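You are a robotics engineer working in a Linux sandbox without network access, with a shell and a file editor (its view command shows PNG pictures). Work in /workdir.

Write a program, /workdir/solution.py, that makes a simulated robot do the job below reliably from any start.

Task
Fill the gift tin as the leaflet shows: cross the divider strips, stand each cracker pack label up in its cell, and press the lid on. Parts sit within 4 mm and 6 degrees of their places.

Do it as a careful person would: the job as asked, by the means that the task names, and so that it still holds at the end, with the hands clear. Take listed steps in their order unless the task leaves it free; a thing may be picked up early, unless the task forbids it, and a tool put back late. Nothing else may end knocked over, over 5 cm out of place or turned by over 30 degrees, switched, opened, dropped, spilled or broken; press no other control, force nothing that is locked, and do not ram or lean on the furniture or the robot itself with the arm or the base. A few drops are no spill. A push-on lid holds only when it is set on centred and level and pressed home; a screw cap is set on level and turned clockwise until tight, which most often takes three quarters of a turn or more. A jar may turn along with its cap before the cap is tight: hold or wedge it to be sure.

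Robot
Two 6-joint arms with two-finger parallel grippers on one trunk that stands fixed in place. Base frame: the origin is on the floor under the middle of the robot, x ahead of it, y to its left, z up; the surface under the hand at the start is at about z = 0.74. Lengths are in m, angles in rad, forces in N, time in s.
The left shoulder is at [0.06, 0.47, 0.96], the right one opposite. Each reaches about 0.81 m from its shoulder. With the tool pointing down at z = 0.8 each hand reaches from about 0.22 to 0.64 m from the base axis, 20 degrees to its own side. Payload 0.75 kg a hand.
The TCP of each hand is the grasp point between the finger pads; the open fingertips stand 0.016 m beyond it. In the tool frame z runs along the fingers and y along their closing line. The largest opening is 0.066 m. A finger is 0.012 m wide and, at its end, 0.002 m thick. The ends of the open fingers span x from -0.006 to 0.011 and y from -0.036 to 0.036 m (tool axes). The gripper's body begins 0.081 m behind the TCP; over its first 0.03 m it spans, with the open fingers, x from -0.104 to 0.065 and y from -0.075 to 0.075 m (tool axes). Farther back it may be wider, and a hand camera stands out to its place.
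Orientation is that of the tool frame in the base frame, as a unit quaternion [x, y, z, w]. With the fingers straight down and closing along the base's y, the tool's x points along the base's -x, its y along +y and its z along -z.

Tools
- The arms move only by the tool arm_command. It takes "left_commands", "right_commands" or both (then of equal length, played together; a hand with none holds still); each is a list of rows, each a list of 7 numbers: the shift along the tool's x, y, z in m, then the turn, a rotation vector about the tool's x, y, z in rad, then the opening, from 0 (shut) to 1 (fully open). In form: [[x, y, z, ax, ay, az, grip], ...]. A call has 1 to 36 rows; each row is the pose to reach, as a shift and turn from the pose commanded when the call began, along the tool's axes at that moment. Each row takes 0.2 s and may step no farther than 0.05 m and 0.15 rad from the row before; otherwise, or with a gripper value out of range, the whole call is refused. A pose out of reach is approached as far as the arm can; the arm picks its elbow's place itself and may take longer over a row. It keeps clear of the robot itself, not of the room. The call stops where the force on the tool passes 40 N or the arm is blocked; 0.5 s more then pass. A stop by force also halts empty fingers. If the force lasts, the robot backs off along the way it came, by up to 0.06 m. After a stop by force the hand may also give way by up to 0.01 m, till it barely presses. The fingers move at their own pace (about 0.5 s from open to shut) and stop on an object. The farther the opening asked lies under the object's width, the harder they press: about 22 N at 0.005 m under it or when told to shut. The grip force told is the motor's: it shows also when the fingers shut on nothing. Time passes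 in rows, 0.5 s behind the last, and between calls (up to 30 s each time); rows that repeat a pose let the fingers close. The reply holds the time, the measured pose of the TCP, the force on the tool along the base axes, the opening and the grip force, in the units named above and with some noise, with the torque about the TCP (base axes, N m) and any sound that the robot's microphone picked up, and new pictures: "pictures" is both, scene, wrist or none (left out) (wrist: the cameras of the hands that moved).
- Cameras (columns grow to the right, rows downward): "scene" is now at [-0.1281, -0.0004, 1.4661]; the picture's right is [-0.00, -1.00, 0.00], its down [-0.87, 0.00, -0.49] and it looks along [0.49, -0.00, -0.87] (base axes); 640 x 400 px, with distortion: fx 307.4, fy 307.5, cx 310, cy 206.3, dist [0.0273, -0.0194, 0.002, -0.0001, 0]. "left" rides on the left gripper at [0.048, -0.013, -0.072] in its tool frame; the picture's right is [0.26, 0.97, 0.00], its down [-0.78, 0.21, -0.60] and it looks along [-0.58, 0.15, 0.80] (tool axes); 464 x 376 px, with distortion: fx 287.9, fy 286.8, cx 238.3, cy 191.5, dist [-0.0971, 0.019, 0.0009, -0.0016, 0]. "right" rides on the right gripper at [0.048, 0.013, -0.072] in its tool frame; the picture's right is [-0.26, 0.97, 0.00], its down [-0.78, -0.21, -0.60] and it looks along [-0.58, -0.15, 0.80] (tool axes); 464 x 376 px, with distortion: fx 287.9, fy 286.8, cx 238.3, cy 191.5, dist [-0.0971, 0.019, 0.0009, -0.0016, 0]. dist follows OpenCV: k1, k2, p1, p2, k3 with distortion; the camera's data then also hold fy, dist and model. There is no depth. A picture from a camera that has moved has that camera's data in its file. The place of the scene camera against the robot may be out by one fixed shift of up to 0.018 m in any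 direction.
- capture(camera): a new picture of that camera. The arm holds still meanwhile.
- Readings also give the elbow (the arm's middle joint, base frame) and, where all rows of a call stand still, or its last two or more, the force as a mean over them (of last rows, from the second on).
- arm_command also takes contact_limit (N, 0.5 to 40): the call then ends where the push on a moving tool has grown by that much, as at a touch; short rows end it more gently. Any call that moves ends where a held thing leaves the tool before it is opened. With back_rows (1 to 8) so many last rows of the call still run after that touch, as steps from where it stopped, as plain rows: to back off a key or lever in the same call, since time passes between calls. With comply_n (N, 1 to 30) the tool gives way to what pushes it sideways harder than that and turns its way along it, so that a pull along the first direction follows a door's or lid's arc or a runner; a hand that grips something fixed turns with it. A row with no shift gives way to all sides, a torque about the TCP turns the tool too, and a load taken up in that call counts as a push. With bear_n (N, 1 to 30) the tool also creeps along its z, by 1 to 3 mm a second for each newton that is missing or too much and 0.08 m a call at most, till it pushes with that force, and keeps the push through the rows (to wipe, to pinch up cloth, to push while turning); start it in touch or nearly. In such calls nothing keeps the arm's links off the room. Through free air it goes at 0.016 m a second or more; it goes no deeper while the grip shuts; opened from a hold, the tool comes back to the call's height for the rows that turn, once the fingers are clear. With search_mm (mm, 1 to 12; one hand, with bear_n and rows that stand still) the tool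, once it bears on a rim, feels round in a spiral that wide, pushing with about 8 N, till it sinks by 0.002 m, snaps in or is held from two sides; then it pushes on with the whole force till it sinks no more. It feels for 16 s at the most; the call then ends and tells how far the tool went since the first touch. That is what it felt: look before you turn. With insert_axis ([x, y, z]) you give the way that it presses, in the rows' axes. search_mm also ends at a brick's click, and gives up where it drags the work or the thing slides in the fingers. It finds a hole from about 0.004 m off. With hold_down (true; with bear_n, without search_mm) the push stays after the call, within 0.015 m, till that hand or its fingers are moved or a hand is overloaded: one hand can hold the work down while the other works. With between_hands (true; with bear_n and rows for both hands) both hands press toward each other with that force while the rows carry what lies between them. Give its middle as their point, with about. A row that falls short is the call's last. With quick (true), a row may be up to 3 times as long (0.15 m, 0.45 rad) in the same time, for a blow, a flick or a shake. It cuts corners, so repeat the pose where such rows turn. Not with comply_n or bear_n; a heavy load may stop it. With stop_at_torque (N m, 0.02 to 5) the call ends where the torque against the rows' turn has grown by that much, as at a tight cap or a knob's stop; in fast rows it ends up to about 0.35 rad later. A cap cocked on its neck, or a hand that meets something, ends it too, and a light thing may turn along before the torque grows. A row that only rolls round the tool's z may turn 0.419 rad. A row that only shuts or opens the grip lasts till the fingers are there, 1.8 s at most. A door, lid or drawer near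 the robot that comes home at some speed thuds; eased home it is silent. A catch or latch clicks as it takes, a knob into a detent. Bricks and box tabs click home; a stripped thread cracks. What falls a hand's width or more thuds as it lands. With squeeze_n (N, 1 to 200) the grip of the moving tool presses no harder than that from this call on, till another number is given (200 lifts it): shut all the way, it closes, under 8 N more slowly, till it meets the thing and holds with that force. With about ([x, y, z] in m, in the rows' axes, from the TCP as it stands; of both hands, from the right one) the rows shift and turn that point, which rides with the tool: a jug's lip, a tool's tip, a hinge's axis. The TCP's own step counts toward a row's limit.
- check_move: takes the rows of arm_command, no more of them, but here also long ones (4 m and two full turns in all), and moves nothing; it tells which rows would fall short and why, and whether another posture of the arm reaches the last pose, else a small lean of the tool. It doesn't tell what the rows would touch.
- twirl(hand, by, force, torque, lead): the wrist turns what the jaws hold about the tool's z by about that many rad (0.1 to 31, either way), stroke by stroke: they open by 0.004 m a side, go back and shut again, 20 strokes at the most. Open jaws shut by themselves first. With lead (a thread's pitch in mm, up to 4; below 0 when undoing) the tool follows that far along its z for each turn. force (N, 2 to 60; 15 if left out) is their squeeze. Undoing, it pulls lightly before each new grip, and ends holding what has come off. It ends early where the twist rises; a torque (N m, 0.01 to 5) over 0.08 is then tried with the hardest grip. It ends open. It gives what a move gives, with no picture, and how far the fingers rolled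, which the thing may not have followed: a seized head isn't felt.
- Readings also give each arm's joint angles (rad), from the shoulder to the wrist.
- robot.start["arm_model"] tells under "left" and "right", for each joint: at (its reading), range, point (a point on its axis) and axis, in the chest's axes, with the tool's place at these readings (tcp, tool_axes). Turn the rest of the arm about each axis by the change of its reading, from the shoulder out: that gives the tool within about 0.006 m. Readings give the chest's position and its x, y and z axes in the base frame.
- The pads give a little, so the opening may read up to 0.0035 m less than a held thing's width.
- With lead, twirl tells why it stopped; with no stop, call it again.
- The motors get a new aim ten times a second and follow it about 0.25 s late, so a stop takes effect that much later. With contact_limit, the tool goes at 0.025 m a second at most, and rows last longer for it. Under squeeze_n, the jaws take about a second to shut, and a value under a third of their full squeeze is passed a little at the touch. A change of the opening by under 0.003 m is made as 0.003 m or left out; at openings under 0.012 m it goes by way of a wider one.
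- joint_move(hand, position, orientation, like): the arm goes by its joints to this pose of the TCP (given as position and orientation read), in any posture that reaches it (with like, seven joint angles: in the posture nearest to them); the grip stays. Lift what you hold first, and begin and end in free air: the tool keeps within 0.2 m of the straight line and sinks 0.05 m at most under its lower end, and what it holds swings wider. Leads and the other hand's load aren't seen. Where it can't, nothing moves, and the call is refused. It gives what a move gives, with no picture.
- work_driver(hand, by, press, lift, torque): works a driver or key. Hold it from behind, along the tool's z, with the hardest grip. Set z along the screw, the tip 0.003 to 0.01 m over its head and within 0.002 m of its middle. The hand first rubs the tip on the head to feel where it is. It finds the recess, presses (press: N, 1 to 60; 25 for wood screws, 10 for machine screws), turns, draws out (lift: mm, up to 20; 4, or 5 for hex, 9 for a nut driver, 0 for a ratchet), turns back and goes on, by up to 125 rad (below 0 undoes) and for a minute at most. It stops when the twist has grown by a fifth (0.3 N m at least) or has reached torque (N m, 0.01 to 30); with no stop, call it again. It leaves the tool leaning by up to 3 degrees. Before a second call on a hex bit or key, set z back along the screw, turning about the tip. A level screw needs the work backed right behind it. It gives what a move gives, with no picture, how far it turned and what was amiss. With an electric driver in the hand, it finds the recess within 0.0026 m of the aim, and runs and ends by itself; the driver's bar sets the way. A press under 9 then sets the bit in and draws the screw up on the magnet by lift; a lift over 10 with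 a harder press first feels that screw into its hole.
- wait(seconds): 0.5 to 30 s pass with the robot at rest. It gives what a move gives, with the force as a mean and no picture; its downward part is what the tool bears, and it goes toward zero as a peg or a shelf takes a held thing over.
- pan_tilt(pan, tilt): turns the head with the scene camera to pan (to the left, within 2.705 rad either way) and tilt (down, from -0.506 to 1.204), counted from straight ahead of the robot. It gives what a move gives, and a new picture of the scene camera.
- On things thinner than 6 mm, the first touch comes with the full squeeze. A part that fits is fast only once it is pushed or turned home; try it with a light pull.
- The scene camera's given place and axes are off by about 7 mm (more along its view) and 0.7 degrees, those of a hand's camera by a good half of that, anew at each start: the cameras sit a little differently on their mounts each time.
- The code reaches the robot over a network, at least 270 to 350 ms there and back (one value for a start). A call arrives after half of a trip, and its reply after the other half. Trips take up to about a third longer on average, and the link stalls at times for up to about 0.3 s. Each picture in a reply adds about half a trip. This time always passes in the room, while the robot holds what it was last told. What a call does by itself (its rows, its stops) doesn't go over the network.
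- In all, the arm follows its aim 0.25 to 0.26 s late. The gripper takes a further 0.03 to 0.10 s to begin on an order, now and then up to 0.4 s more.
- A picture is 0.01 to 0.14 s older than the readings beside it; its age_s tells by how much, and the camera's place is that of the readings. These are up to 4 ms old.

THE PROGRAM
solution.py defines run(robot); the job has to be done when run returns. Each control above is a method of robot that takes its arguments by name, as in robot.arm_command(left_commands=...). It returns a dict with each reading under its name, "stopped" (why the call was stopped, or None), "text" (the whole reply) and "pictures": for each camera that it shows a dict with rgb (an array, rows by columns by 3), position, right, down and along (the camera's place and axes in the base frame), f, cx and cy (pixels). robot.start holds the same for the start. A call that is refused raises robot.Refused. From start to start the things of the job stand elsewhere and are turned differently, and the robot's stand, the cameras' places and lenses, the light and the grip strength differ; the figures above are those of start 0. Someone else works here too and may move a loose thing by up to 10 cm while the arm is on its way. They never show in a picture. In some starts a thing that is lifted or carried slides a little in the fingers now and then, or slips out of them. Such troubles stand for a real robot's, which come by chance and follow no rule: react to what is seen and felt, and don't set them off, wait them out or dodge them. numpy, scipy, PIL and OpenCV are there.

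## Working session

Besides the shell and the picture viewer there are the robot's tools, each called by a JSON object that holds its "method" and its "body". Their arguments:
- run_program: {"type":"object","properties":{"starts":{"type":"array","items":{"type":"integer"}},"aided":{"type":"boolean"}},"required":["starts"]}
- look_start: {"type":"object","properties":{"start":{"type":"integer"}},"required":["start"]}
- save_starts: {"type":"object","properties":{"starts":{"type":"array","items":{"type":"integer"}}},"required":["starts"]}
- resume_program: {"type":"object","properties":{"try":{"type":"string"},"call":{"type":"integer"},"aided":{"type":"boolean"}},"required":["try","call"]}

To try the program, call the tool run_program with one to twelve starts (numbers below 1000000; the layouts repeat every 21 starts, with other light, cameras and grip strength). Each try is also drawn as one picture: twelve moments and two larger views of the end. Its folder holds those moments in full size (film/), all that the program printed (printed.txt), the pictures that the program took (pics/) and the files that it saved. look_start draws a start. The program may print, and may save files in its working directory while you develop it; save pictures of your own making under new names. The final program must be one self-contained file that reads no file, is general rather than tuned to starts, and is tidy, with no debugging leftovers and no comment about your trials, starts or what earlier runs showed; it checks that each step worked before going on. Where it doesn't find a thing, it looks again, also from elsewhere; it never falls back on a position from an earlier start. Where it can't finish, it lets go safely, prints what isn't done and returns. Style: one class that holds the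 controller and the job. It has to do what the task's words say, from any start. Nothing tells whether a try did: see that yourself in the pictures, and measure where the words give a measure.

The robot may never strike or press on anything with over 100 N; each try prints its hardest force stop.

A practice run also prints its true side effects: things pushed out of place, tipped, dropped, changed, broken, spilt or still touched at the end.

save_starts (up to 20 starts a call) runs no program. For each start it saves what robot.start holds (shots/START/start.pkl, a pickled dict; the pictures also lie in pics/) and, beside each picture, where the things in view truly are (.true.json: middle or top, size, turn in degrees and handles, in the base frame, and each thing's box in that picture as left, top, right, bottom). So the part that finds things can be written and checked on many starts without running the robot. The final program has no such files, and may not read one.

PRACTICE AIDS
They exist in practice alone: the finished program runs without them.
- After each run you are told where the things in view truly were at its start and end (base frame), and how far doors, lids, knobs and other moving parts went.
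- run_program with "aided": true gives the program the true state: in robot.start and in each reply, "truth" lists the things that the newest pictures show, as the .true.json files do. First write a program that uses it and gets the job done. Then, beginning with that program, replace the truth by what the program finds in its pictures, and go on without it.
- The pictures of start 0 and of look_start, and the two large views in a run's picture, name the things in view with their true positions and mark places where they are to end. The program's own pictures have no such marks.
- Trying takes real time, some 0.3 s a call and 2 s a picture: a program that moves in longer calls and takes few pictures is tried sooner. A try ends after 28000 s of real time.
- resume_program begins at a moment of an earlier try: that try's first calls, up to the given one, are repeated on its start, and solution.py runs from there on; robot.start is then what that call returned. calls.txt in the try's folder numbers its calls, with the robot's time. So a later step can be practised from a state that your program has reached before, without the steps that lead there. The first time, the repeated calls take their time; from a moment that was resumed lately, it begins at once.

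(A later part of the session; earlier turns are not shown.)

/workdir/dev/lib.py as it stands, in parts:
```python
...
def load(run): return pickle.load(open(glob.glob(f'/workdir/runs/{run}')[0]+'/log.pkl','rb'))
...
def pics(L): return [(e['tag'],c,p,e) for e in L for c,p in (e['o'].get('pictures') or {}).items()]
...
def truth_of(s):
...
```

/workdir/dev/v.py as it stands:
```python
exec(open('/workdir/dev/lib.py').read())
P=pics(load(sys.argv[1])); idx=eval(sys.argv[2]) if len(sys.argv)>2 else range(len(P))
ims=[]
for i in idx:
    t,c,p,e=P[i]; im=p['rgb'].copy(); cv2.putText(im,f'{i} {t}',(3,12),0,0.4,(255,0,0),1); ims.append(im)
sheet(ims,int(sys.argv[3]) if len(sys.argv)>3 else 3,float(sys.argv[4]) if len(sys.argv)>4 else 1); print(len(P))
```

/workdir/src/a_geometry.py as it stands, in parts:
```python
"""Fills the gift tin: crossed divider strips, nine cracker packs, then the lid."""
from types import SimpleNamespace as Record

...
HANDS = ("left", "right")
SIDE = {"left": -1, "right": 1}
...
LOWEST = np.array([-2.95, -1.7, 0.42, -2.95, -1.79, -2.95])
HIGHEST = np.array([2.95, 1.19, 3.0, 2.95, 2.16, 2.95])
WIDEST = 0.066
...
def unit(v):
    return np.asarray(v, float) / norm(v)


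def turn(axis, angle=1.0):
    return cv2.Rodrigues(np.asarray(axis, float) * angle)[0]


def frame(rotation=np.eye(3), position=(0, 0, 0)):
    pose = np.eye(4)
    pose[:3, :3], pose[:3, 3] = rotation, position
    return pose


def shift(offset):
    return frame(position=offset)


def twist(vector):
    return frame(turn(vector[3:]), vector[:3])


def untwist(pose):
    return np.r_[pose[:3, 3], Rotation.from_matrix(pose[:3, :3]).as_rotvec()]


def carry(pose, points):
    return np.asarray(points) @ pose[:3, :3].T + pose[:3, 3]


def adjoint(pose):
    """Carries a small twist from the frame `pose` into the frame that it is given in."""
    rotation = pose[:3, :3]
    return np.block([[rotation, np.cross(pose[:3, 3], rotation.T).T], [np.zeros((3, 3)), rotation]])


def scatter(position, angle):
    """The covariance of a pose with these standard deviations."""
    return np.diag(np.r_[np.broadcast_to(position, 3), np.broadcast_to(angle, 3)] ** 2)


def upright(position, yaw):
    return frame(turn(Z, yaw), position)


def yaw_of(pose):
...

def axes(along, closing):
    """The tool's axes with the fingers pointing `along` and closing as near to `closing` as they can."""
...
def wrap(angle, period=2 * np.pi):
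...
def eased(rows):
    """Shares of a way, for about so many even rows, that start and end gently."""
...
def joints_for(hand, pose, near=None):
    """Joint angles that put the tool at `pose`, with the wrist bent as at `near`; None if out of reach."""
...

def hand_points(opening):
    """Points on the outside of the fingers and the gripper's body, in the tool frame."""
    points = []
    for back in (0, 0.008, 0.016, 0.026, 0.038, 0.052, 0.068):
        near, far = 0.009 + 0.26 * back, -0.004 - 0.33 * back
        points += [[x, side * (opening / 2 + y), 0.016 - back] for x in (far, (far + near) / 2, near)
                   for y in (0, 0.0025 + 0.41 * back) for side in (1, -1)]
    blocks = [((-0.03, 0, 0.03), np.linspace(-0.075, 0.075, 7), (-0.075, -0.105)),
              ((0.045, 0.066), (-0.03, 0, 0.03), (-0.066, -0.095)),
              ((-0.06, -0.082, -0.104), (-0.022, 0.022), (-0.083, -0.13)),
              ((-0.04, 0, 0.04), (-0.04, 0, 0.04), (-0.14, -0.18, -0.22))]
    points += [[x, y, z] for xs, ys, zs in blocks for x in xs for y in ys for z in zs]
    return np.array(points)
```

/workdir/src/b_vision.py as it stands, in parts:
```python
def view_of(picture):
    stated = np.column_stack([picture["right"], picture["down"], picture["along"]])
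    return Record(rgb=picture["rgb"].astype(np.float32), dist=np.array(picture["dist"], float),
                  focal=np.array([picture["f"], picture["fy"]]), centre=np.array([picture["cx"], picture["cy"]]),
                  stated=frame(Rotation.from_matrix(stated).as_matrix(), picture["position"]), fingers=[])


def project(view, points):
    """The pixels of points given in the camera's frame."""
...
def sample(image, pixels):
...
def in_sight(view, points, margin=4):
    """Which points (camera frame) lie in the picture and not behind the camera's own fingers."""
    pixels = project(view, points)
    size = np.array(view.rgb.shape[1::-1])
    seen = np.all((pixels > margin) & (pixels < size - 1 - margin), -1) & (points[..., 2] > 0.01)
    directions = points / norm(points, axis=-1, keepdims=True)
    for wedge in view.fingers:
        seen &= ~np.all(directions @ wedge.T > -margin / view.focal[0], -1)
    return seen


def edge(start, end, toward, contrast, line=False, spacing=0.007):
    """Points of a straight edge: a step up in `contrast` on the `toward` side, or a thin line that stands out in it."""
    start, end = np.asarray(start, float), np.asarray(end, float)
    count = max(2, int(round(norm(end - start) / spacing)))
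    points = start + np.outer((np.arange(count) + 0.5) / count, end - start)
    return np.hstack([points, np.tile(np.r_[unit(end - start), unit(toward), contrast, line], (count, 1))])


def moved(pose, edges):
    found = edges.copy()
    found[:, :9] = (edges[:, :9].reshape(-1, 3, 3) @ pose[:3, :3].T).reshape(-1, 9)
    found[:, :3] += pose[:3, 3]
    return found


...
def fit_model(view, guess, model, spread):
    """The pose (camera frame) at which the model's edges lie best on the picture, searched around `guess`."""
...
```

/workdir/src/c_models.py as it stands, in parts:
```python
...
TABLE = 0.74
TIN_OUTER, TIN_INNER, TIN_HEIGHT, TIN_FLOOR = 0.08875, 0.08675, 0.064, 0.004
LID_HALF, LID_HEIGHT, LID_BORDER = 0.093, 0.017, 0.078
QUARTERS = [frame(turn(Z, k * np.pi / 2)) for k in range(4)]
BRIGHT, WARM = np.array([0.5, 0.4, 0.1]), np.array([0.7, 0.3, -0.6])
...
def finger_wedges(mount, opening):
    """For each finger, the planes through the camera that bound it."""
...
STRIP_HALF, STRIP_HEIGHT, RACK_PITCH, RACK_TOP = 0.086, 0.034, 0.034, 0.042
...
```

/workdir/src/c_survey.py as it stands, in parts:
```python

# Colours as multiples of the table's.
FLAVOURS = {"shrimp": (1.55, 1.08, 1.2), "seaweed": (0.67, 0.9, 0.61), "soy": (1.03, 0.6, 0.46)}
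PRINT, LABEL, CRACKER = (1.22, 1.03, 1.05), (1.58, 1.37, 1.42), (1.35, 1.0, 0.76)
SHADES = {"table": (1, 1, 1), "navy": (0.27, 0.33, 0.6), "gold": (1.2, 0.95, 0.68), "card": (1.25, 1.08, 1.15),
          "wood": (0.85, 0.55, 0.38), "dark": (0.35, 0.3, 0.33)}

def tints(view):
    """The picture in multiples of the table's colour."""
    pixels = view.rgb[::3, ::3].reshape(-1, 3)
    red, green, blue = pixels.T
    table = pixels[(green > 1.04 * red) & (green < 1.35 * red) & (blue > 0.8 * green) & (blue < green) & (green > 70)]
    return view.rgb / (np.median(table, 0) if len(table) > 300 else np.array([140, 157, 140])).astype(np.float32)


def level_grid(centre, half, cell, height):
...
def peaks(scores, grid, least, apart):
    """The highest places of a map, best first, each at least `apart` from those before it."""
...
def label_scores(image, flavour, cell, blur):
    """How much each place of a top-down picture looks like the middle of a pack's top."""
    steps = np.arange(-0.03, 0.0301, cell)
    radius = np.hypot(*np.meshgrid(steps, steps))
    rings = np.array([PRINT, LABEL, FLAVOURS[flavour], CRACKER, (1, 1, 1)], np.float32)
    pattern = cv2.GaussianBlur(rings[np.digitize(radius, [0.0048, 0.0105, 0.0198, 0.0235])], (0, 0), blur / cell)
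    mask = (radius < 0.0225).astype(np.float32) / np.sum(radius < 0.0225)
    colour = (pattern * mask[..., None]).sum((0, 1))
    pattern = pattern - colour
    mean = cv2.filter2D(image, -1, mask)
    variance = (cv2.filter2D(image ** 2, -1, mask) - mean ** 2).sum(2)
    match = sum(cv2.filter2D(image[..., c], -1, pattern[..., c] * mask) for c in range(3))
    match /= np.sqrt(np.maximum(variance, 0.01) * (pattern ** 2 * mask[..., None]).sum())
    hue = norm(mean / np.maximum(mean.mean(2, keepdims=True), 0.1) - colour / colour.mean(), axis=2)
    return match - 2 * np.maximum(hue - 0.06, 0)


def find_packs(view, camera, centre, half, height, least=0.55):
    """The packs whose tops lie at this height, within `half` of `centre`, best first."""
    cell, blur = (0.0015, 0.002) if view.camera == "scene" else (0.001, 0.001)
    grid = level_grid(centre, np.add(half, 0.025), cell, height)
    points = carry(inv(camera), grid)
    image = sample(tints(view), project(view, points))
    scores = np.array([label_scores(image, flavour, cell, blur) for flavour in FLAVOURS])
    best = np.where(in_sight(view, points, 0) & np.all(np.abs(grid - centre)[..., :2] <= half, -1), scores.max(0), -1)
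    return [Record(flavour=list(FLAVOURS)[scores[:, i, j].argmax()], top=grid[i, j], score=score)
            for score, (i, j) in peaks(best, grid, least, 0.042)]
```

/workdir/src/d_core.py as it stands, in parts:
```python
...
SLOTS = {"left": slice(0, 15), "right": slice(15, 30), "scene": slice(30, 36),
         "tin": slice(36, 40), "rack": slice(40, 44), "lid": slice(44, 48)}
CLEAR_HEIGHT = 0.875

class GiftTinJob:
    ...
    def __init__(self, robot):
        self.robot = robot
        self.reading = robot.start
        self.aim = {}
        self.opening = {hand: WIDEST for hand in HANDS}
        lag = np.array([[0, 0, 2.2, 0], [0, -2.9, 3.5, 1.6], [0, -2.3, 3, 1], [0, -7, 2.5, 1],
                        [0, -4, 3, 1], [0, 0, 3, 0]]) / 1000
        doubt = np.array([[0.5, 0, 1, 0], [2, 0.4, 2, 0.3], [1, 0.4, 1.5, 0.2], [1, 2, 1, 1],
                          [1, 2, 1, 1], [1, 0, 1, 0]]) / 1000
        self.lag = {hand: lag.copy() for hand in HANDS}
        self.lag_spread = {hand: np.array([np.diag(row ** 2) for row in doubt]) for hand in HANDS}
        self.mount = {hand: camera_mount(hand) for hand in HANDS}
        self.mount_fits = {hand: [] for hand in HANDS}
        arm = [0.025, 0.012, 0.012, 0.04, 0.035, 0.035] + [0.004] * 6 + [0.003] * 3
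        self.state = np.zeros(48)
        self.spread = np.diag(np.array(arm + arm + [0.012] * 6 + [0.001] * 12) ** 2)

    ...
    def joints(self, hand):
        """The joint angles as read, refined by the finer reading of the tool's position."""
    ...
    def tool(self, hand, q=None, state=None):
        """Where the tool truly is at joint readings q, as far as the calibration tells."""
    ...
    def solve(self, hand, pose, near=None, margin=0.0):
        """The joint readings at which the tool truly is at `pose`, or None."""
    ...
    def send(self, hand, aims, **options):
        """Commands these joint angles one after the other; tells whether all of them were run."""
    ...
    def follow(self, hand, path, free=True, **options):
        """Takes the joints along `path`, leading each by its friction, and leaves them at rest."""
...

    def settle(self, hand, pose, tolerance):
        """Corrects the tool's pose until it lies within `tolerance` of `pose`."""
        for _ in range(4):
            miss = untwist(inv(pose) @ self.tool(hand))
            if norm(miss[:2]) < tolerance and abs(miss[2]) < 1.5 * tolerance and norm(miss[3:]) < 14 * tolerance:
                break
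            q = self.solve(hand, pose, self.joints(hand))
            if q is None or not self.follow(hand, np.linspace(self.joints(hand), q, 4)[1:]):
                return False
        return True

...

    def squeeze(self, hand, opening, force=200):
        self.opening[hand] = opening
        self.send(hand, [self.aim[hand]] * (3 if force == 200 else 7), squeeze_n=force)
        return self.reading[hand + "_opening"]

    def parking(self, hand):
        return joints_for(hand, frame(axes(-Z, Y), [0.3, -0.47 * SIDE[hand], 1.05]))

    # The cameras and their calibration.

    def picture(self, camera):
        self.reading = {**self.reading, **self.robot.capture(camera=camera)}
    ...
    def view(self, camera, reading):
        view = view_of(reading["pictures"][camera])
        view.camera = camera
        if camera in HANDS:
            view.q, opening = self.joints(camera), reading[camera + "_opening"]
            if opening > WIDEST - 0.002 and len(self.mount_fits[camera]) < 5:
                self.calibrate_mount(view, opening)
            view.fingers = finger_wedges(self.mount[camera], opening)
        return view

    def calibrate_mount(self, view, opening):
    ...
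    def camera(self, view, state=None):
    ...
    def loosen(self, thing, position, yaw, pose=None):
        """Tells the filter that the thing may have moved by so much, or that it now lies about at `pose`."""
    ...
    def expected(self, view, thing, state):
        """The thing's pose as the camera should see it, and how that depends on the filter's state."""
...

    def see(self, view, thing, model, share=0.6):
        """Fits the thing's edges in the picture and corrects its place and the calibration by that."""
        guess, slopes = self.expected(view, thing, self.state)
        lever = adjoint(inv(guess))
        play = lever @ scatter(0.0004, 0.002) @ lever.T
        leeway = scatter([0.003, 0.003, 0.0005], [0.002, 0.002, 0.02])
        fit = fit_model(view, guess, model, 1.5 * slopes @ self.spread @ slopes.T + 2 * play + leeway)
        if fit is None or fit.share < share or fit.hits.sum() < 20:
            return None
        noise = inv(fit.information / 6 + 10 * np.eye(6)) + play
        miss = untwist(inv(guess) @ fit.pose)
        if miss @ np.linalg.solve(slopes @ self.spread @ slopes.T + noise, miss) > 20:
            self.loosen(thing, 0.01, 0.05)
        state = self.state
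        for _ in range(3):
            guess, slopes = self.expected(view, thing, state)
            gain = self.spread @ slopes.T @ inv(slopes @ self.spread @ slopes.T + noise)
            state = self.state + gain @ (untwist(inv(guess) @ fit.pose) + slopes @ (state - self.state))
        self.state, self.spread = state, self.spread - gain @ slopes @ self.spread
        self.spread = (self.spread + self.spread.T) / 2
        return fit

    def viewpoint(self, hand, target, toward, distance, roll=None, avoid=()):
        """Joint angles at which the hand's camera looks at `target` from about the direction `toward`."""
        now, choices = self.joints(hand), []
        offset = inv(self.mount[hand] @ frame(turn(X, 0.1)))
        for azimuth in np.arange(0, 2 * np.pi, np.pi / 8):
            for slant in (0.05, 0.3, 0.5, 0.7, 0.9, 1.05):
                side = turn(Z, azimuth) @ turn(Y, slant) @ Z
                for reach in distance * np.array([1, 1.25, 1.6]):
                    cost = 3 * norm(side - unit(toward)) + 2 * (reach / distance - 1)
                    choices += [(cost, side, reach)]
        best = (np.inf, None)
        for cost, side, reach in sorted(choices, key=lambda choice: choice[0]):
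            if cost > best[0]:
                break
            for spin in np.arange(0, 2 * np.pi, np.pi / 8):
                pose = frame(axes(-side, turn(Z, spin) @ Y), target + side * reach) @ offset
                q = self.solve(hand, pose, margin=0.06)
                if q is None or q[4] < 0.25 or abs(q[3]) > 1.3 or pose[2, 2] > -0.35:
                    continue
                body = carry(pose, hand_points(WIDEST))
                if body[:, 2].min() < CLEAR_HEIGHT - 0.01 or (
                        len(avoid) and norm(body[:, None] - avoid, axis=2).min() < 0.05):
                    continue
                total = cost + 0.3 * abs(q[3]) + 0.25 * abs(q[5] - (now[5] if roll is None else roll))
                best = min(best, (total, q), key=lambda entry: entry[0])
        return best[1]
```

View /workdir/tmp/a.png

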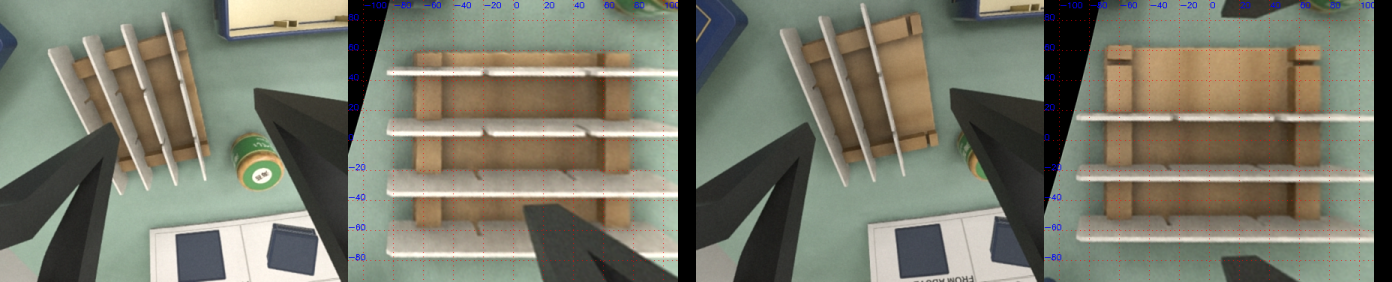

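```bash
cd /workdir && python3 - <<'E'
s=open('src/c_survey.py').read()
s=s.replace('''SHADES = {"table": (1, 1, 1), "navy": (0.27, 0.33, 0.6), "gold": (1.2, 0.95, 0.68), "card": (1.25, 1.08, 1.15),
          "wood": (0.85, 0.55, 0.38), "dark": (0.35, 0.3, 0.33)}''','''SHADES = {"table": (0.93, 0.93, 0.93), "navy": (0.4, 0.42, 0.66), "gold": (1.16, 0.94, 0.76), "card": (1.2, 1.03, 1.11),
          "wood": (0.85, 0.6, 0.45), "dark": (0.4, 0.35, 0.38), "leaf": (0.6, 0.8, 0.55)}''')
s+='''

def shade_shares(image):
    """For each pixel, how far it belongs to each of the SHADES."""
    def features(colour):
        brightness = np.maximum(colour.mean(-1, keepdims=True), 0.05)
        return np.concatenate([colour / brightness, 0.15 * np.log(brightness)], -1)
    gaps = ((features(image)[..., None, :] - features(np.array(list(SHADES.values()), np.float32))) ** 2).sum(-1)
    weights = np.exp((gaps.min(-1, keepdims=True) - gaps) / 0.004)
    return weights / weights.sum(-1, keepdims=True)


def square(x, y):
    return np.maximum(np.abs(x), np.abs(y))


# What each thing looks like from the head: (height, where in its own frame, weights of the shades there).
LOOKS = {
    "tin": [(TIN_HEIGHT, lambda x, y: square(x, y) < 0.082, {"gold": 0.4, "card": 0.2, "wood": 0.2, "leaf": 0.2}),
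            (0.052, lambda x, y: (abs(x + TIN_OUTER) < 0.003) & (abs(y) < 0.088), {"navy": 0.25}),
            (0.022, lambda x, y: (abs(x + TIN_OUTER) < 0.003) & (abs(y) < 0.088), {"navy": 0.15}),
            (TIN_HEIGHT, lambda x, y: (abs(square(x, y) - 0.099) < 0.006) & (x > -0.08), {"table": 0.2})],
    "lid": [(TIN_HEIGHT, lambda x, y: abs(square(x, y) - 0.07) < 0.02, {"navy": 1.0}),
            (TIN_HEIGHT, lambda x, y: (abs(square(x, y) - 0.103) < 0.008) & (x > -0.08), {"navy": -0.5})],
    "rack": [(0.01, lambda x, y: (abs(x) < 0.07) & (abs(y) < 0.06), {"wood": 0.9, "card": 0.2, "gold": 0.3}),
             (0.03, lambda x, y: (abs(x) < STRIP_HALF) & (abs(abs(abs(y) - RACK_PITCH) - RACK_PITCH / 2) < 0.003),
              {"card": 0.5, "table": -0.2}),
             (0.0, lambda x, y: abs(np.maximum(abs(x) - 0.105, abs(y) - 0.08)) < 0.008, {"table": 0.2})],
}
BENCH_MIDDLE, BENCH_HALF = np.array([0.48, -0.02, 0]), np.array([0.31, 0.6])


def outlines(view, camera, thing):
    """Rough poses at which the thing may stand on the table, best first."""
    cell, image = 0.004, shade_shares(tints(view))
    x, y = np.moveaxis(level_grid((0, 0), 0.16, cell, 0)[..., :2], -1, 0)
    yaws = np.arange(-1, 1, 0.05) * np.pi / 2 if thing == "rack" else np.arange(-1, 1, 0.08) * np.pi / 4
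    scores = 0
    for height, where, weights in LOOKS[thing]:
        grid = level_grid(BENCH_MIDDLE, BENCH_HALF, cell, TABLE + height)
        shaded = image @ np.array([weights.get(shade, 0) for shade in SHADES], np.float32)
        shaded = sample(shaded, project(view, carry(inv(camera), grid)))
        masks = [where(x * np.cos(yaw) + y * np.sin(yaw), y * np.cos(yaw) - x * np.sin(yaw)) for yaw in yaws]
        scores += np.array([cv2.filter2D(shaded, -1, mask / mask.sum(), borderType=cv2.BORDER_CONSTANT) for mask in masks])
    found = peaks(scores.max(0), grid, max(0.3, 0.75 * scores.max()), 0.03)[:3]
    return [upright([*grid[i, j, :2], TABLE + 0.063 * (thing == "lid")], yaws[scores[:, i, j].argmax()])
            for _, (i, j) in found]
'''
open('src/c_survey.py','w').write(s)
E
cat > tmp/p7.py <<'E'
exec(open('dev/lib.py').read()); import time
S=[(s,pickle.load(open(f'shots/{s}/start.pkl','rb'))['pictures']['scene']) for s in range(0,40)]+[(5,pics(load('017_start5'))[3][2])]
for s,p in S:
    v=view_of(p); v.camera='scene'; t0=time.time(); out=[]
    for k,n,m in (('tin','gift',tin_edges),('lid','tin lid',lid_edges),('rack','divid',rack_edges)):
        t=[t for t in truth_of(s%21) if n in t['name']]; c=np.mean([x['centre'] for x in t],0); F=outlines(v,v.stated,k); r=[]
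        for W in F:
            g=inv(v.stated)@W; f=fit_model(v,g,m,scatter([.006,.006,.008],[.012,.012,.06])); r.append((f.merit if f else -99,f,W))
        if not r: out.append(k+' none'); continue
        _,f,W=max(r,key=lambda a:a[0]); d=untwist(inv(W)@v.stated@f.pose)*1000
        out.append(f"{k}{len(F)} {norm(W[:2,3]-c[:2])*1000:.0f} y{np.degrees(wrap(yaw_of(v.stated@f.pose)-np.radians(t[0]['yaw']),np.pi/(1 if k=='rack' else 2))):.0f} s{f.share:.2f} d{d[0]:.0f},{d[1]:.0f},{d[5]:.0f}")
    print(s,' | '.join(out))
print(time.time()-t0)
E
python3 tmp/p7.py
```

```text
0 tin3 14 y1 s0.68 d-4,1,13 | lid1 15 y0 s0.97 d-5,0,-27 | rack3 17 y-0 s0.78 d-8,3,43
1 tin3 5 y-0 s0.73 d5,-7,41 | lid2 25 y-0 s0.93 d16,-10,19 | rack3 21 y0 s0.78 d3,-0,40
2 tin3 23 y2 s0.88 d2,-4,6 | lid2 23 y1 s0.84 d1,3,-8 | rack3 26 y0 s0.98 d-4,-1,36
3 tin3 12 y0 s0.91 d-3,-1,32 | lid2 22 y-0 s0.96 d5,-12,21 | rack3 19 y-0 s0.94 d-2,1,57
4 tin3 10 y1 s0.74 d-1,-2,-4 | lid1 16 y0 s0.89 d3,-4,-14 | rack3 16 y0 s0.72 d2,-1,19
5 tin3 16 y0 s0.91 d3,-0,-16 | lid1 20 y0 s0.80 d6,-14,-24 | rack3 24 y0 s0.97 d0,2,-8
6 tin3 21 y1 s0.83 d5,2,27 | lid1 15 y-0 s0.89 d16,-7,10 | rack3 17 y-0 s0.97 d1,0,55
7 tin3 19 y1 s0.78 d3,-1,-3 | lid1 23 y1 s0.90 d1,-7,23 | rack3 17 y2 s0.73 d-2,2,10
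8 tin3 12 y1 s0.89 d4,-5,17 | lid2 15 y1 s0.93 d13,-9,-26 | rack3 15 y1 s0.73 d5,-1,-11
9 tin3 17 y0 s0.95 d6,-1,39 | lid2 25 y-0 s0.64 d-8,-13,21 | rack3 11 y0 s0.92 d1,-0,-11
10 tin3 18 y0 s0.97 d-3,1,22 | lid1 8 y-0 s0.68 d-1,-4,37 | rack3 14 y-1 s0.93 d-6,4,-30
11 tin3 368 y8 s0.61 d-5,6,146 | lid2 24 y0 s0.80 d11,-7,23 | rack3 19 y1 s0.70 d2,1,47
12 tin3 20 y-1 s0.72 d10,2,6 | lid2 9 y-1 s0.71 d-4,-12,-33 | rack3 22 y-1 s0.91 d-1,0,-13
13 tin2 11 y0 s0.87 d5,-3,5 | lid1 20 y0 s0.96 d11,-10,5 | rack3 17 y0 s0.89 d2,-1,5
14 tin3 14 y2 s0.82 d1,3,28 | lid1 16 y1 s0.65 d7,-8,-19 | rack3 14 y1 s0.94 d-1,1,12
15 tin3 353 y-10 s0.59 d-3,-13,-22 | lid1 18 y-0 s0.90 d18,-7,-21 | rack3 23 y0 s0.79 d-13,-5,2
16 tin3 17 y-0 s0.74 d5,3,13 | lid2 44 y0 s0.55 d5,-10,-10 | rack3 20 y-0 s0.98 d-20,-2,-27
17 tin3 7 y1 s0.90 d-2,-2,1 | lid2 5 y-0 s0.93 d8,-6,30 | rack3 3 y-0 s0.84 d-0,-0,-25
18 tin3 8 y0 s0.71 d3,1,35 | lid1 17 y0 s0.84 d20,-2,19 | rack3 21 y1 s0.75 d-16,0,-16
19 tin3 18 y1 s0.81 d8,-5,-11 | lid1 26 y0 s0.84 d15,-2,-2 | rack3 25 y-0 s0.87 d5,1,75
20 tin2 19 y0 s0.91 d-1,-0,-1 | lid1 31 y1 s0.74 d10,-8,-5 | rack3 22 y1 s0.97 d-1,1,17
21 tin3 9 y1 s0.81 d1,0,17 | lid2 7 y0 s0.98 d8,-0,-23 | rack3 6 y0 s0.75 d2,-1,46
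22 tin2 22 y1 s0.75 d-5,2,-0 | lid1 22 y1 s0.91 d4,-3,33 | rack3 21 y1 s0.88 d-2,0,58
23 tin3 11 y2 s0.71 d-5,-2,2 | lid2 18 y1 s0.68 d7,-5,-2 | rack3 17 y-0 s0.78 d-3,0,31
24 tin2 18 y-0 s0.80 d18,0,25 | lid1 45 y-0 s0.71 d-2,10,18 | rack3 15 y-1 s0.96 d-17,-6,49
25 tin3 19 y2 s0.80 d0,-4,15 | lid2 22 y1 s0.90 d12,-6,-3 | rack3 16 y0 s0.72 d3,1,25
26 tin3 22 y1 s0.86 d-1,-4,-12 | lid1 30 y1 s0.93 d5,-15,-19 | rack3 23 y1 s0.93 d-0,3,2
27 tin3 1 y0 s0.65 d9,1,21 | lid1 13 y0 s0.81 d13,-3,13 | rack3 6 y-0 s0.91 d-4,-2,-25
28 tin3 383 y19 s0.74 d-13,-18,-69 | lid1 8 y-1 s0.73 d6,-7,-3 | rack3 8 y-0 s0.80 d-1,1,58
29 tin3 19 y1 s0.99 d2,-4,10 | lid1 21 y0 s0.84 d10,-7,28 | rack3 23 y1 s0.86 d2,-0,61
30 tin3 6 y-0 s0.80 d2,-2,23 | lid1 8 y-0 s0.83 d-1,-1,13 | rack3 10 y-0 s0.88 d-0,2,54
31 tin2 17 y0 s0.84 d-6,2,22 | lid2 25 y-0 s0.68 d2,-6,-21 | rack3 17 y0 s0.96 d-0,2,-12
32 tin3 387 y8 s0.77 d-9,5,75 | lid1 30 y-0 s0.68 d11,-8,14 | rack3 4 y-1 s0.73 d-15,-7,19
33 tin3 13 y-1 s0.70 d1,-1,9 | lid3 32 y-0 s0.49 d13,-4,-28 | rack3 15 y-1 s0.89 d-4,1,-11
34 tin2 19 y1 s0.77 d-2,-1,25 | lid1 20 y0 s0.84 d-1,-1,11 | rack3 17 y1 s0.89 d-6,0,15
35 tin2 23 y1 s0.83 d11,0,22 | lid1 13 y0 s0.90 d10,-11,-31 | rack3 19 y0 s0.96 d2,0,5
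36 tin3 346 y-10 s0.75 d-10,-12,-75 | lid2 20 y0 s0.76 d12,-5,-15 | rack3 15 y-0 s0.89 d-2,-2,-1
37 tin3 21 y2 s0.82 d1,2,-15 | lid2 19 y2 s0.90 d1,6,-113 | rack3 19 y0 s0.97 d-5,0,-19
38 tin2 25 y0 s0.86 d8,-4,-7 | lid1 29 y-1 s0.72 d10,-10,28 | rack3 32 y-1 s0.78 d0,0,-30
39 tin3 18 y2 s0.83 d-1,-3,-4 | lid2 23 y1 s0.80 d-4,0,-34 | rack3 16 y0 s0.89 d-1,0,-19
5 tin3 14 y0 s0.86 d4,-3,-18 | lid1 16 y0 s0.90 d5,-13,-25 | rack3 15 y0 s0.97 d-4,-0,-7
0.8342711925506592
```

```bash
cd /workdir && python3 - <<'E'
s=open('src/c_survey.py').read()
s=s.replace('{"gold": 0.4, "card": 0.2, "wood": 0.2, "leaf": 0.2}),','{"gold": 0.4, "card": 0.2, "wood": 0.2, "leaf": 0.2, "navy": -0.6}),')
s=s.replace('''    "lid": [(TIN_HEIGHT, lambda x, y: abs(square(x, y) - 0.07) < 0.02, {"navy": 1.0}),
            (TIN_HEIGHT, lambda x, y: (abs(square(x, y) - 0.103) < 0.008) & (x > -0.08), {"navy": -0.5})],''','''    "lid": [(0.056, lambda x, y: abs(square(x, y) - 0.075) < 0.02, {"navy": 1.0}),
            (0.056, lambda x, y: (abs(square(x, y) - 0.105) < 0.008) & (x > -0.08), {"navy": -0.5})],''')
s=s.replace("[:3]\n    return [upright","[:3]\n    outlines.s=scores.max()\n    return [upright")
open('src/c_survey.py','w').write(s)
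s=open('tmp/p7.py').read()
s=s.replace("{k}{len(F)} ","{k} {outlines.s:.2f} ").replace("print(s,' | '.join(out))","s in (0,1,2,5,7,9,11,15,16,24,28,32,33,36,37) and print(s,' | '.join(out))")
open('tmp/p7.py','w').write(s)
E
python3 tmp/p7.py; sed -i '/outlines.s=/d' src/c_survey.py
```

```text
0 tin 0.79 14 y1 s0.68 d-4,1,13 | lid 0.87 19 y0 s0.98 d-7,4,-27 | rack 0.89 17 y-0 s0.78 d-8,3,43
1 tin 0.87 5 y-0 s0.73 d5,-7,41 | lid 0.85 17 y-0 s0.93 d8,-7,-44 | rack 0.90 21 y0 s0.78 d3,-0,40
2 tin 0.88 23 y2 s0.88 d2,-4,6 | lid 0.83 20 y1 s0.84 d-6,3,-8 | rack 1.09 26 y0 s0.98 d-4,-1,36
5 tin 0.88 16 y0 s0.91 d3,-0,-16 | lid 0.89 16 y0 s0.80 d5,-9,-24 | rack 1.11 24 y0 s0.97 d0,2,-8
7 tin 0.77 19 y1 s0.78 d3,-1,-3 | lid 0.90 16 y1 s0.91 d-1,-0,24 | rack 1.04 17 y2 s0.73 d-2,2,10
9 tin 0.85 17 y0 s0.95 d6,-1,39 | lid 0.76 3 y0 s0.64 d10,-7,-38 | rack 0.97 11 y0 s0.92 d1,-0,-11
11 tin 0.59 21 y1 s0.45 d5,-1,24 | lid 0.91 24 y0 s0.79 d5,-5,23 | rack 0.85 19 y1 s0.70 d2,1,47
15 tin 0.58 12 y0 s0.54 d8,-8,-25 | lid 0.84 17 y-0 s0.90 d15,-8,-21 | rack 0.81 23 y0 s0.79 d-13,-5,2
16 tin 0.84 17 y-0 s0.74 d5,3,13 | lid 0.50 32 y0 s0.58 d1,-7,-11 | rack 1.04 20 y-0 s0.98 d-20,-2,-27
24 tin 0.86 18 y-0 s0.80 d18,0,25 | lid 0.82 34 y-0 s0.71 d-9,14,19 | rack 0.93 15 y-1 s0.96 d-17,-6,49
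28 tin 0.70 9 y-1 s0.60 d6,3,13 | lid 0.92 1 y-1 s0.73 d1,-4,-3 | rack 0.93 8 y-0 s0.80 d-1,1,58
32 tin 0.71 37 y1 s0.70 d9,24,17 | lid 0.87 21 y-0 s0.67 d6,-6,14 | rack 0.78 4 y-1 s0.73 d-15,-7,19
33 tin 0.79 13 y-1 s0.70 d1,-1,9 | lid 0.45 22 y-0 s0.51 d5,2,33 | rack 0.97 15 y-1 s0.89 d-4,1,-11
36 tin 0.79 17 y1 s0.71 d3,-5,-8 | lid 0.87 17 y0 s0.76 d5,-3,-15 | rack 0.93 15 y-0 s0.89 d-2,-2,-1
37 tin 0.91 21 y2 s0.82 d1,2,-15 | lid 0.79 26 y1 s0.88 d-2,1,12 | rack 1.11 19 y0 s0.97 d-5,0,-19
5 tin 0.89 14 y0 s0.86 d4,-3,-18 | lid 0.88 12 y0 s0.90 d4,-9,-25 | rack 1.13 15 y0 s0.97 d-4,-0,-7
0.817058801651001
```

```bash
cd /workdir && python3 dev/v.py 014_start5 "[9,11,12]" 3 1
```

```text
14
```

View /workdir/tmp/a.png

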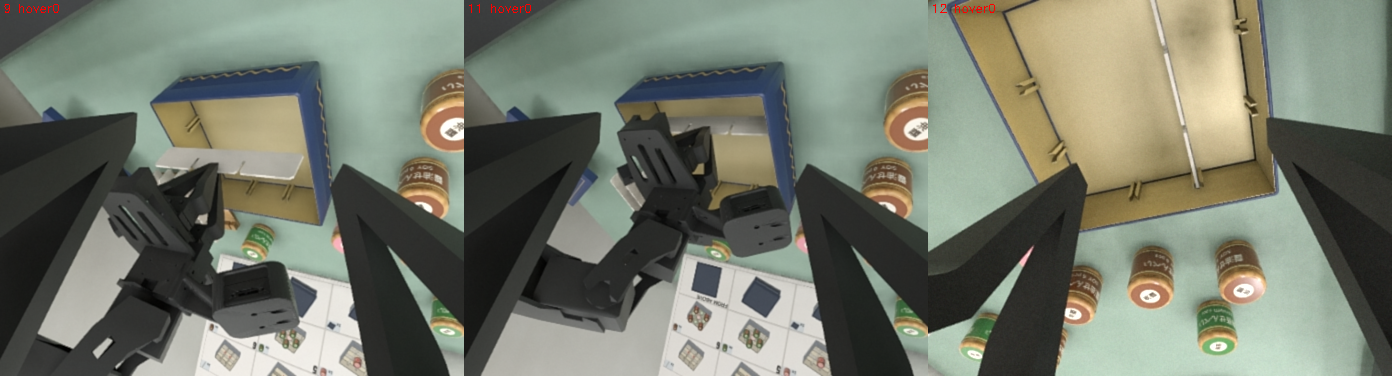

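```bash
cd /workdir && cp -r src tmp/src_old && python3 - <<'E'
import re
s=open('src/a_geometry.py').read()
s=s[:s.index('def hand_points(opening):')]+'''def hand_points(opening):
    """Points on the outside of the fingers and the gripper's body, in the tool frame."""
    points = []
    for back in (0, 0.003, 0.006, 0.009, 0.012, 0.016, 0.02, 0.025, 0.031, 0.038, 0.046, 0.055, 0.065):
        near, far = 0.008 + 0.24 * back, -0.003 - 0.34 * back
        points += [[x, side * (opening / 2 + y), 0.016 - back] for x in (far, (far + near) / 2, near)
                   for y in (0, 0.0025 + 0.41 * back) for side in (1, -1)]
    blocks = [((-0.03, 0, 0.03), np.linspace(-0.075, 0.075, 7), (-0.075, -0.105)),
              ((0.045, 0.066), (-0.03, 0, 0.03), (-0.066, -0.095)),
              ((-0.06, -0.082, -0.104), (-0.022, 0.022), (-0.083, -0.13)),
              ((-0.04, 0, 0.04), (-0.04, 0, 0.04), (-0.14, -0.18, -0.22))]
    points += [[x, y, z] for xs, ys, zs in blocks for x in xs for y in ys for z in zs]
    return np.array(points)


def pinch(pose, lean):
    """The tool's pose that pinches the origin of `pose` from above, across its y, the fingers leaning toward its x."""
    return pose @ frame(turn(Y, -lean) @ axes(-Z, Y)) @ shift([-0.0025, 0, -0.011])


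def between(start, end, shares):
    """Poses on the straight line from `start` to `end`."""
    change = untwist(inv(start) @ end)
    return [start @ twist(change * share) for share in shares]


def strain(hand_joints):
    """How awkward these joint angles are: near a limit, or with the wrist nearly straight."""
    q = np.atleast_2d(hand_joints)
    room = np.minimum(q - LOWEST, HIGHEST - q).min()
    return 2 * max(0, 0.2 - room) + 2 * max(0, 0.4 - np.abs(q[:, 4]).min())


def require(condition, setback):
    if not condition:
        raise RuntimeError(setback)
'''
s=s.replace("def strain(hand_joints):","def strain(joints):").replace("np.atleast_2d(hand_joints)","np.atleast_2d(joints)")
s=s.replace("from types import SimpleNamespace as Record","from itertools import product\nfrom types import SimpleNamespace as Record")
open('src/a_geometry.py','w').write(s)

s=open('src/b_vision.py').read()
s=s.replace("fingers=[])","hidden=[])").replace("for wedge in view.fingers:","for wedge in view.hidden:").replace("not behind the camera's own fingers","are not hidden")
s=s.replace('''def edge(start,''','''def shadow(points):
    """The planes through the camera that bound what these points (camera frame) hide."""
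    flat = points[:, :2] / np.maximum(points[:, 2:], 0.01)
    corners = cv2.convexHull(flat.astype(np.float32))[:, 0]
    corners = np.column_stack([corners, np.ones(len(corners))])
    planes = np.cross(corners, np.roll(corners, 1, 0))
    return planes / norm(planes, axis=1, keepdims=True) * np.sign(planes @ corners.mean(0))[:, None]


def edge(start,''')
s=s.replace('''def moved(pose, edges):''','''def ring(radius, contrast, count):
    """Points of a level circle with a step up in `contrast` on its outside."""
    out = np.array([turn(Z, angle) @ X for angle in np.arange(count) * 2 * np.pi / count])
    return np.hstack([radius * out, np.cross(Z, out), out, np.tile(np.r_[contrast, 0], (count, 1))])


def moved(pose, edges):''')
open('src/b_vision.py','w').write(s)

s=open('src/c_models.py').read()
s+='''

def strip_edges(eye):
    """The outline of a strip against a darker ground; its frame lies in the middle of its top edge."""
    side = 0.001 * np.sign(eye[1])
    found = [edge([-0.08, y, z], [0.08, y, z], toward, BRIGHT, spacing=0.005)
             for y, z, toward in ((-side, 0, -Z), (side, -STRIP_HEIGHT, Z))]
    found += [edge([end * STRIP_HALF, 0, -0.005], [end * STRIP_HALF, 0, -0.029], -end * X, BRIGHT, spacing=0.002)
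              for end in (-1, 1)]
    return np.vstack(found)


CELL = 0.0586
SEATS = [QUARTERS[k < 2] @ shift([0, (-1) ** k * CELL / 2, TIN_FLOOR + STRIP_HEIGHT]) for k in range(4)]
CELLS = {"shrimp": [(0, 0)], "seaweed": [(1, 0), (0, 1), (0, -1), (-1, 0)], "soy": [(1, 1), (1, -1), (-1, 1), (-1, -1)]}
PACK_RADIUS, PACK_HEIGHT, LABEL_RADIUS, PATCH_RADIUS = 0.0245, 0.054, 0.0105, 0.0198

# Colours as multiples of the table's.
GREEN = np.array([140, 157, 140], np.float32)
FLAVOURS = {"shrimp": (1.55, 1.08, 1.2), "seaweed": (0.67, 0.9, 0.61), "soy": (1.03, 0.6, 0.46)}
PRINT, LABEL, CRACKER = (1.22, 1.03, 1.05), (1.58, 1.37, 1.42), (1.35, 1.0, 0.76)


def pack_edges(flavour):
    """The rings on a pack's top; its frame lies in their middle."""
    rings = np.vstack([ring(LABEL_RADIUS, unit(np.subtract(FLAVOURS[flavour], LABEL)), 24),
                       ring(PATCH_RADIUS, unit(np.subtract(CRACKER, FLAVOURS[flavour])), 48)])
    return lambda eye: rings


def box_points(half_x, half_y, height):
    return np.array(list(product((-half_x, 0, half_x), (-half_y, 0, half_y), (0, -height))))


SHAPES = {"strip": box_points(STRIP_HALF, 0.001, STRIP_HEIGHT), "lid": box_points(LID_HALF, LID_HALF, LID_HEIGHT),
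          "pack": np.vstack([ring(PACK_RADIUS, Z, 12)[:, :3] - depth * Z for depth in (0, PACK_HEIGHT)])}
'''
s=s.replace('''QUARTERS[k < 2]''','''QUARTERS[int(k < 2)]''')
open('src/c_models.py','w').write(s)

s=open('src/c_survey.py').read()
s=s.replace('''# Colours as multiples of the table's.
FLAVOURS = {"shrimp": (1.55, 1.08, 1.2), "seaweed": (0.67, 0.9, 0.61), "soy": (1.03, 0.6, 0.46)}
PRINT, LABEL, CRACKER = (1.22, 1.03, 1.05), (1.58, 1.37, 1.42), (1.35, 1.0, 0.76)
''','')
s=s.replace("(np.median(table, 0) if len(table) > 300 else np.array([140, 157, 140])).astype(np.float32)",'''(np.median(table, 0) if len(table) > 300 else GREEN)


def whiteness(view):
    """The view with pale card made bright and all that is coloured made dark."""
    colours = tints(view) * GREEN
    white = 2 * colours.min(2, keepdims=True) - colours.max(2, keepdims=True)
    return Record(**{**vars(view), "rgb": white.repeat(3, 2)})''')
s=s.replace("[0.0048, 0.0105, 0.0198, 0.0235]","[0.0048, LABEL_RADIUS, PATCH_RADIUS, 0.0235]").replace("least=0.55","least=0.58")
open('src/c_survey.py','w').write(s)

s=open('src/d_core.py').read()
s=s.replace('''"lid": slice(44, 48)}
CLEAR_HEIGHT = 0.875''','''"lid": slice(44, 48), "pack": slice(48, 52)}
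CLEAR_HEIGHT, PLATE_EDGE, PLATE_TOP, SEALER_EDGE = 0.82, 0.172, 0.833, 0.58''')
s=s.replace("self.state = np.zeros(48)","self.state = np.zeros(52)").replace("[0.001] * 12) ** 2)",'''[0.001] * 16) ** 2)
        self.load = {hand: None for hand in HANDS}
        self.scene = None
        self.block = None
        self.packs = []
        self.racked = list(range(4))
        self.slots_up = {}
        self.seated = 0
        self.filled = {}
        self.covered = False
        self.closed = False''')
a=s.index("    def settle(self"); b=s.index("    def squeeze(self")
s=s[:a]+'''    def route(self, hand, poses, near=None, margin=0.0):
        """The joint readings that take the tool through these poses, or None where the arm can't follow."""
        path = []
        for pose in poses:
            near = self.solve(hand, pose, near, margin)
            if near is None or (path and np.abs(near - path[-1]).max() > 0.8):
                return None
            path.append(near)
        return np.array(path)

    def settle(self, hand, pose, tolerance):
        """Corrects the tool's pose until it lies within `tolerance` of `pose`."""
        for _ in range(4):
            miss = untwist(inv(pose) @ self.tool(hand))
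            if norm(miss[:2]) < tolerance and abs(miss[2]) < 1.5 * tolerance and norm(miss[3:]) < 14 * tolerance:
                break
            self.glide(hand, pose)

    def glide(self, hand, pose, step=0.012, tolerance=None, free=True):
        """Moves the tool in a straight line to `pose`, by `step` a row."""
        start = self.tool(hand)
        change = untwist(inv(start) @ pose)
        shares = eased(max(norm(change[:3]), 0.2 * norm(change[3:])) / step)
        path = self.route(hand, between(start, pose, shares), self.joints(hand))
        require(path is not None, f"the {hand} arm can't reach along its way")
        require(self.follow(hand, path, free), f"the {hand} arm was stopped")
        if tolerance:
            self.settle(hand, pose, tolerance)

    def body(self, hand):
        """Points on the hand and on what it holds, in the tool frame."""
        load, points = self.load[hand], hand_points(self.opening[hand])
        return np.vstack([points, carry(load.pose, SHAPES[load.kind])]) if load else points

    def altitude(self, pose, body):
        """How far the body at `pose` stays above the height that clears all things on the table."""
        points = carry(pose, body)
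        beside = (points[:, 0] < PLATE_EDGE + 0.01) | (points[:, 1] > SEALER_EDGE)
        return (points[:, 2] - CLEAR_HEIGHT - 0.03 * beside).min()

    def swing(self, hand, q):
        """Goes to q along a straight line of the joints, arched so that the hand and its load stay high."""
        start, body = self.joints(hand), self.body(hand)
        span = np.abs(q - start)
        if span.max() < 0.02:
            return
        shares = eased(max(span[3:].max() / 0.11, span[:3].max() / 0.06))
        least = min(0.01, *(self.altitude(self.tool(hand, end), body) for end in (start, q))) - 0.002
        for arch in np.arange(0, 0.7, 0.04):
            path = start + np.outer(shares, q - start) - arch * np.outer(np.sin(np.pi * shares), np.eye(6)[1])
            if min(self.altitude(self.tool(hand, step), body) for step in path) >= least:
                break
        require(self.follow(hand, path), f"the {hand} arm was stopped")

'''+s[b:]
s=s.replace('''        self.send(hand, [self.aim[hand]] * (3 if force == 200 else 7), squeeze_n=force)
''','''        self.send(hand, [self.aim[hand]] * (3 if force == 200 else 7), squeeze_n=force)
''')
s=s.replace('''        return joints_for(hand, frame(axes(-Z, Y), [0.3, -0.47 * SIDE[hand], 1.05]))
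''','''        return joints_for(hand, frame(axes(-Z, Y), [0.3, -0.47 * SIDE[hand], 1.05]))

    def park(self, hand):
        self.swing(hand, self.parking(hand))
''')
s=s.replace('''            view.fingers = finger_wedges(self.mount[camera], opening)
        return view
''','''            view.hidden = finger_wedges(self.mount[camera], opening)
        for hand in set(HANDS) - {camera}:
            points = carry(inv(self.camera(view)) @ self.tool(hand), hand_points(self.opening[hand]))
            parts = np.split(points, [108, 156, 210])
            view.hidden += [shadow(part) for part in parts if part[:, 2].min() > 0.03]
        return view

    def behind_load(self, view, hand):
        """The view without what the hand's load hides."""
        load = self.load[hand]
        points = carry(inv(self.camera(view)) @ self.tool(hand) @ load.pose, SHAPES[load.kind])
        return Record(**{**vars(view), "hidden": view.hidden + [shadow(points)]})
''')
a=s.index("    def see(self"); b=s.index("    def viewpoint(self")
s=s[:a]+'''    def see(self, view, thing, model, share=0.6, rough=None):
        """Fits the thing's edges in the picture and corrects its place and the calibration by that.

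        With `rough`, the thing is sought anew about that pose, as this view has it.
        """
        guess, slopes = self.expected(view, thing, self.state)
        if rough is not None:
            guess = inv(self.camera(view)) @ rough
        lever = adjoint(inv(guess))
        play = lever @ scatter(0.0004, 0.002) @ lever.T
        spread = 1.5 * slopes @ self.spread @ slopes.T + 2 * play + scatter([0.003, 0.003, 0.0005], [0.002, 0.002, 0.02])
        fit = fit_model(view, guess, model, spread if rough is None else scatter(0.007, [0.015, 0.015, 0.06]))
        if fit is None or fit.share < share or fit.hits.sum() < 20:
            return None
        if rough is not None:
            self.loosen(thing, 0.1, 0.1, rough)
            guess, slopes = self.expected(view, thing, self.state)
        noise = inv(fit.information / 6 + 10 * np.eye(6)) + play
        miss = untwist(inv(guess) @ fit.pose)
        if miss @ np.linalg.solve(slopes @ self.spread @ slopes.T + noise, miss) > 20:
            self.loosen(thing, 0.01, 0.05)
        state = self.state
        for _ in range(3):
            guess, slopes = self.expected(view, thing, state)
            gain = self.spread @ slopes.T @ inv(slopes @ self.spread @ slopes.T + noise)
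            state = self.state + gain @ (untwist(inv(guess) @ fit.pose) + slopes @ (state - self.state))
        self.state, self.spread = state, self.spread - gain @ slopes @ self.spread
        self.spread = (self.spread + self.spread.T) / 2
        return fit

    def see_load(self, view, hand, model, spread, share=0.6):
        """Fits the hand's load in the picture and corrects how it lies in the hand."""
        to_camera = inv(self.camera(view)) @ self.tool(hand)
        fit = fit_model(view, to_camera @ self.load[hand].pose, model, spread)
        if fit is None or fit.share < share or fit.hits.sum() < 20:
            return None
        self.load[hand].pose = inv(to_camera) @ fit.pose
        return fit

'''+s[b:]
s=s.replace("if body[:, 2].min() < CLEAR_HEIGHT - 0.01 or (","if self.altitude(pose, hand_points(WIDEST)) < 0.035 or (")
open('src/d_core.py','w').write(s)
E
python3 - <<'E'
exec(open('/workdir/dev/lib.py').read())
p=hand_points(.02); print(len(p), p[[107,108,155,156,209,210]])
E
```

```text
249 [[ 0.02 -0.03 -0.01]
 [-0.02  0.01 -0.02]
 [ 0.02 -0.04 -0.05]
 [-0.03 -0.07 -0.07]
 [ 0.07  0.03 -0.1 ]
 [-0.06 -0.02 -0.08]]
```

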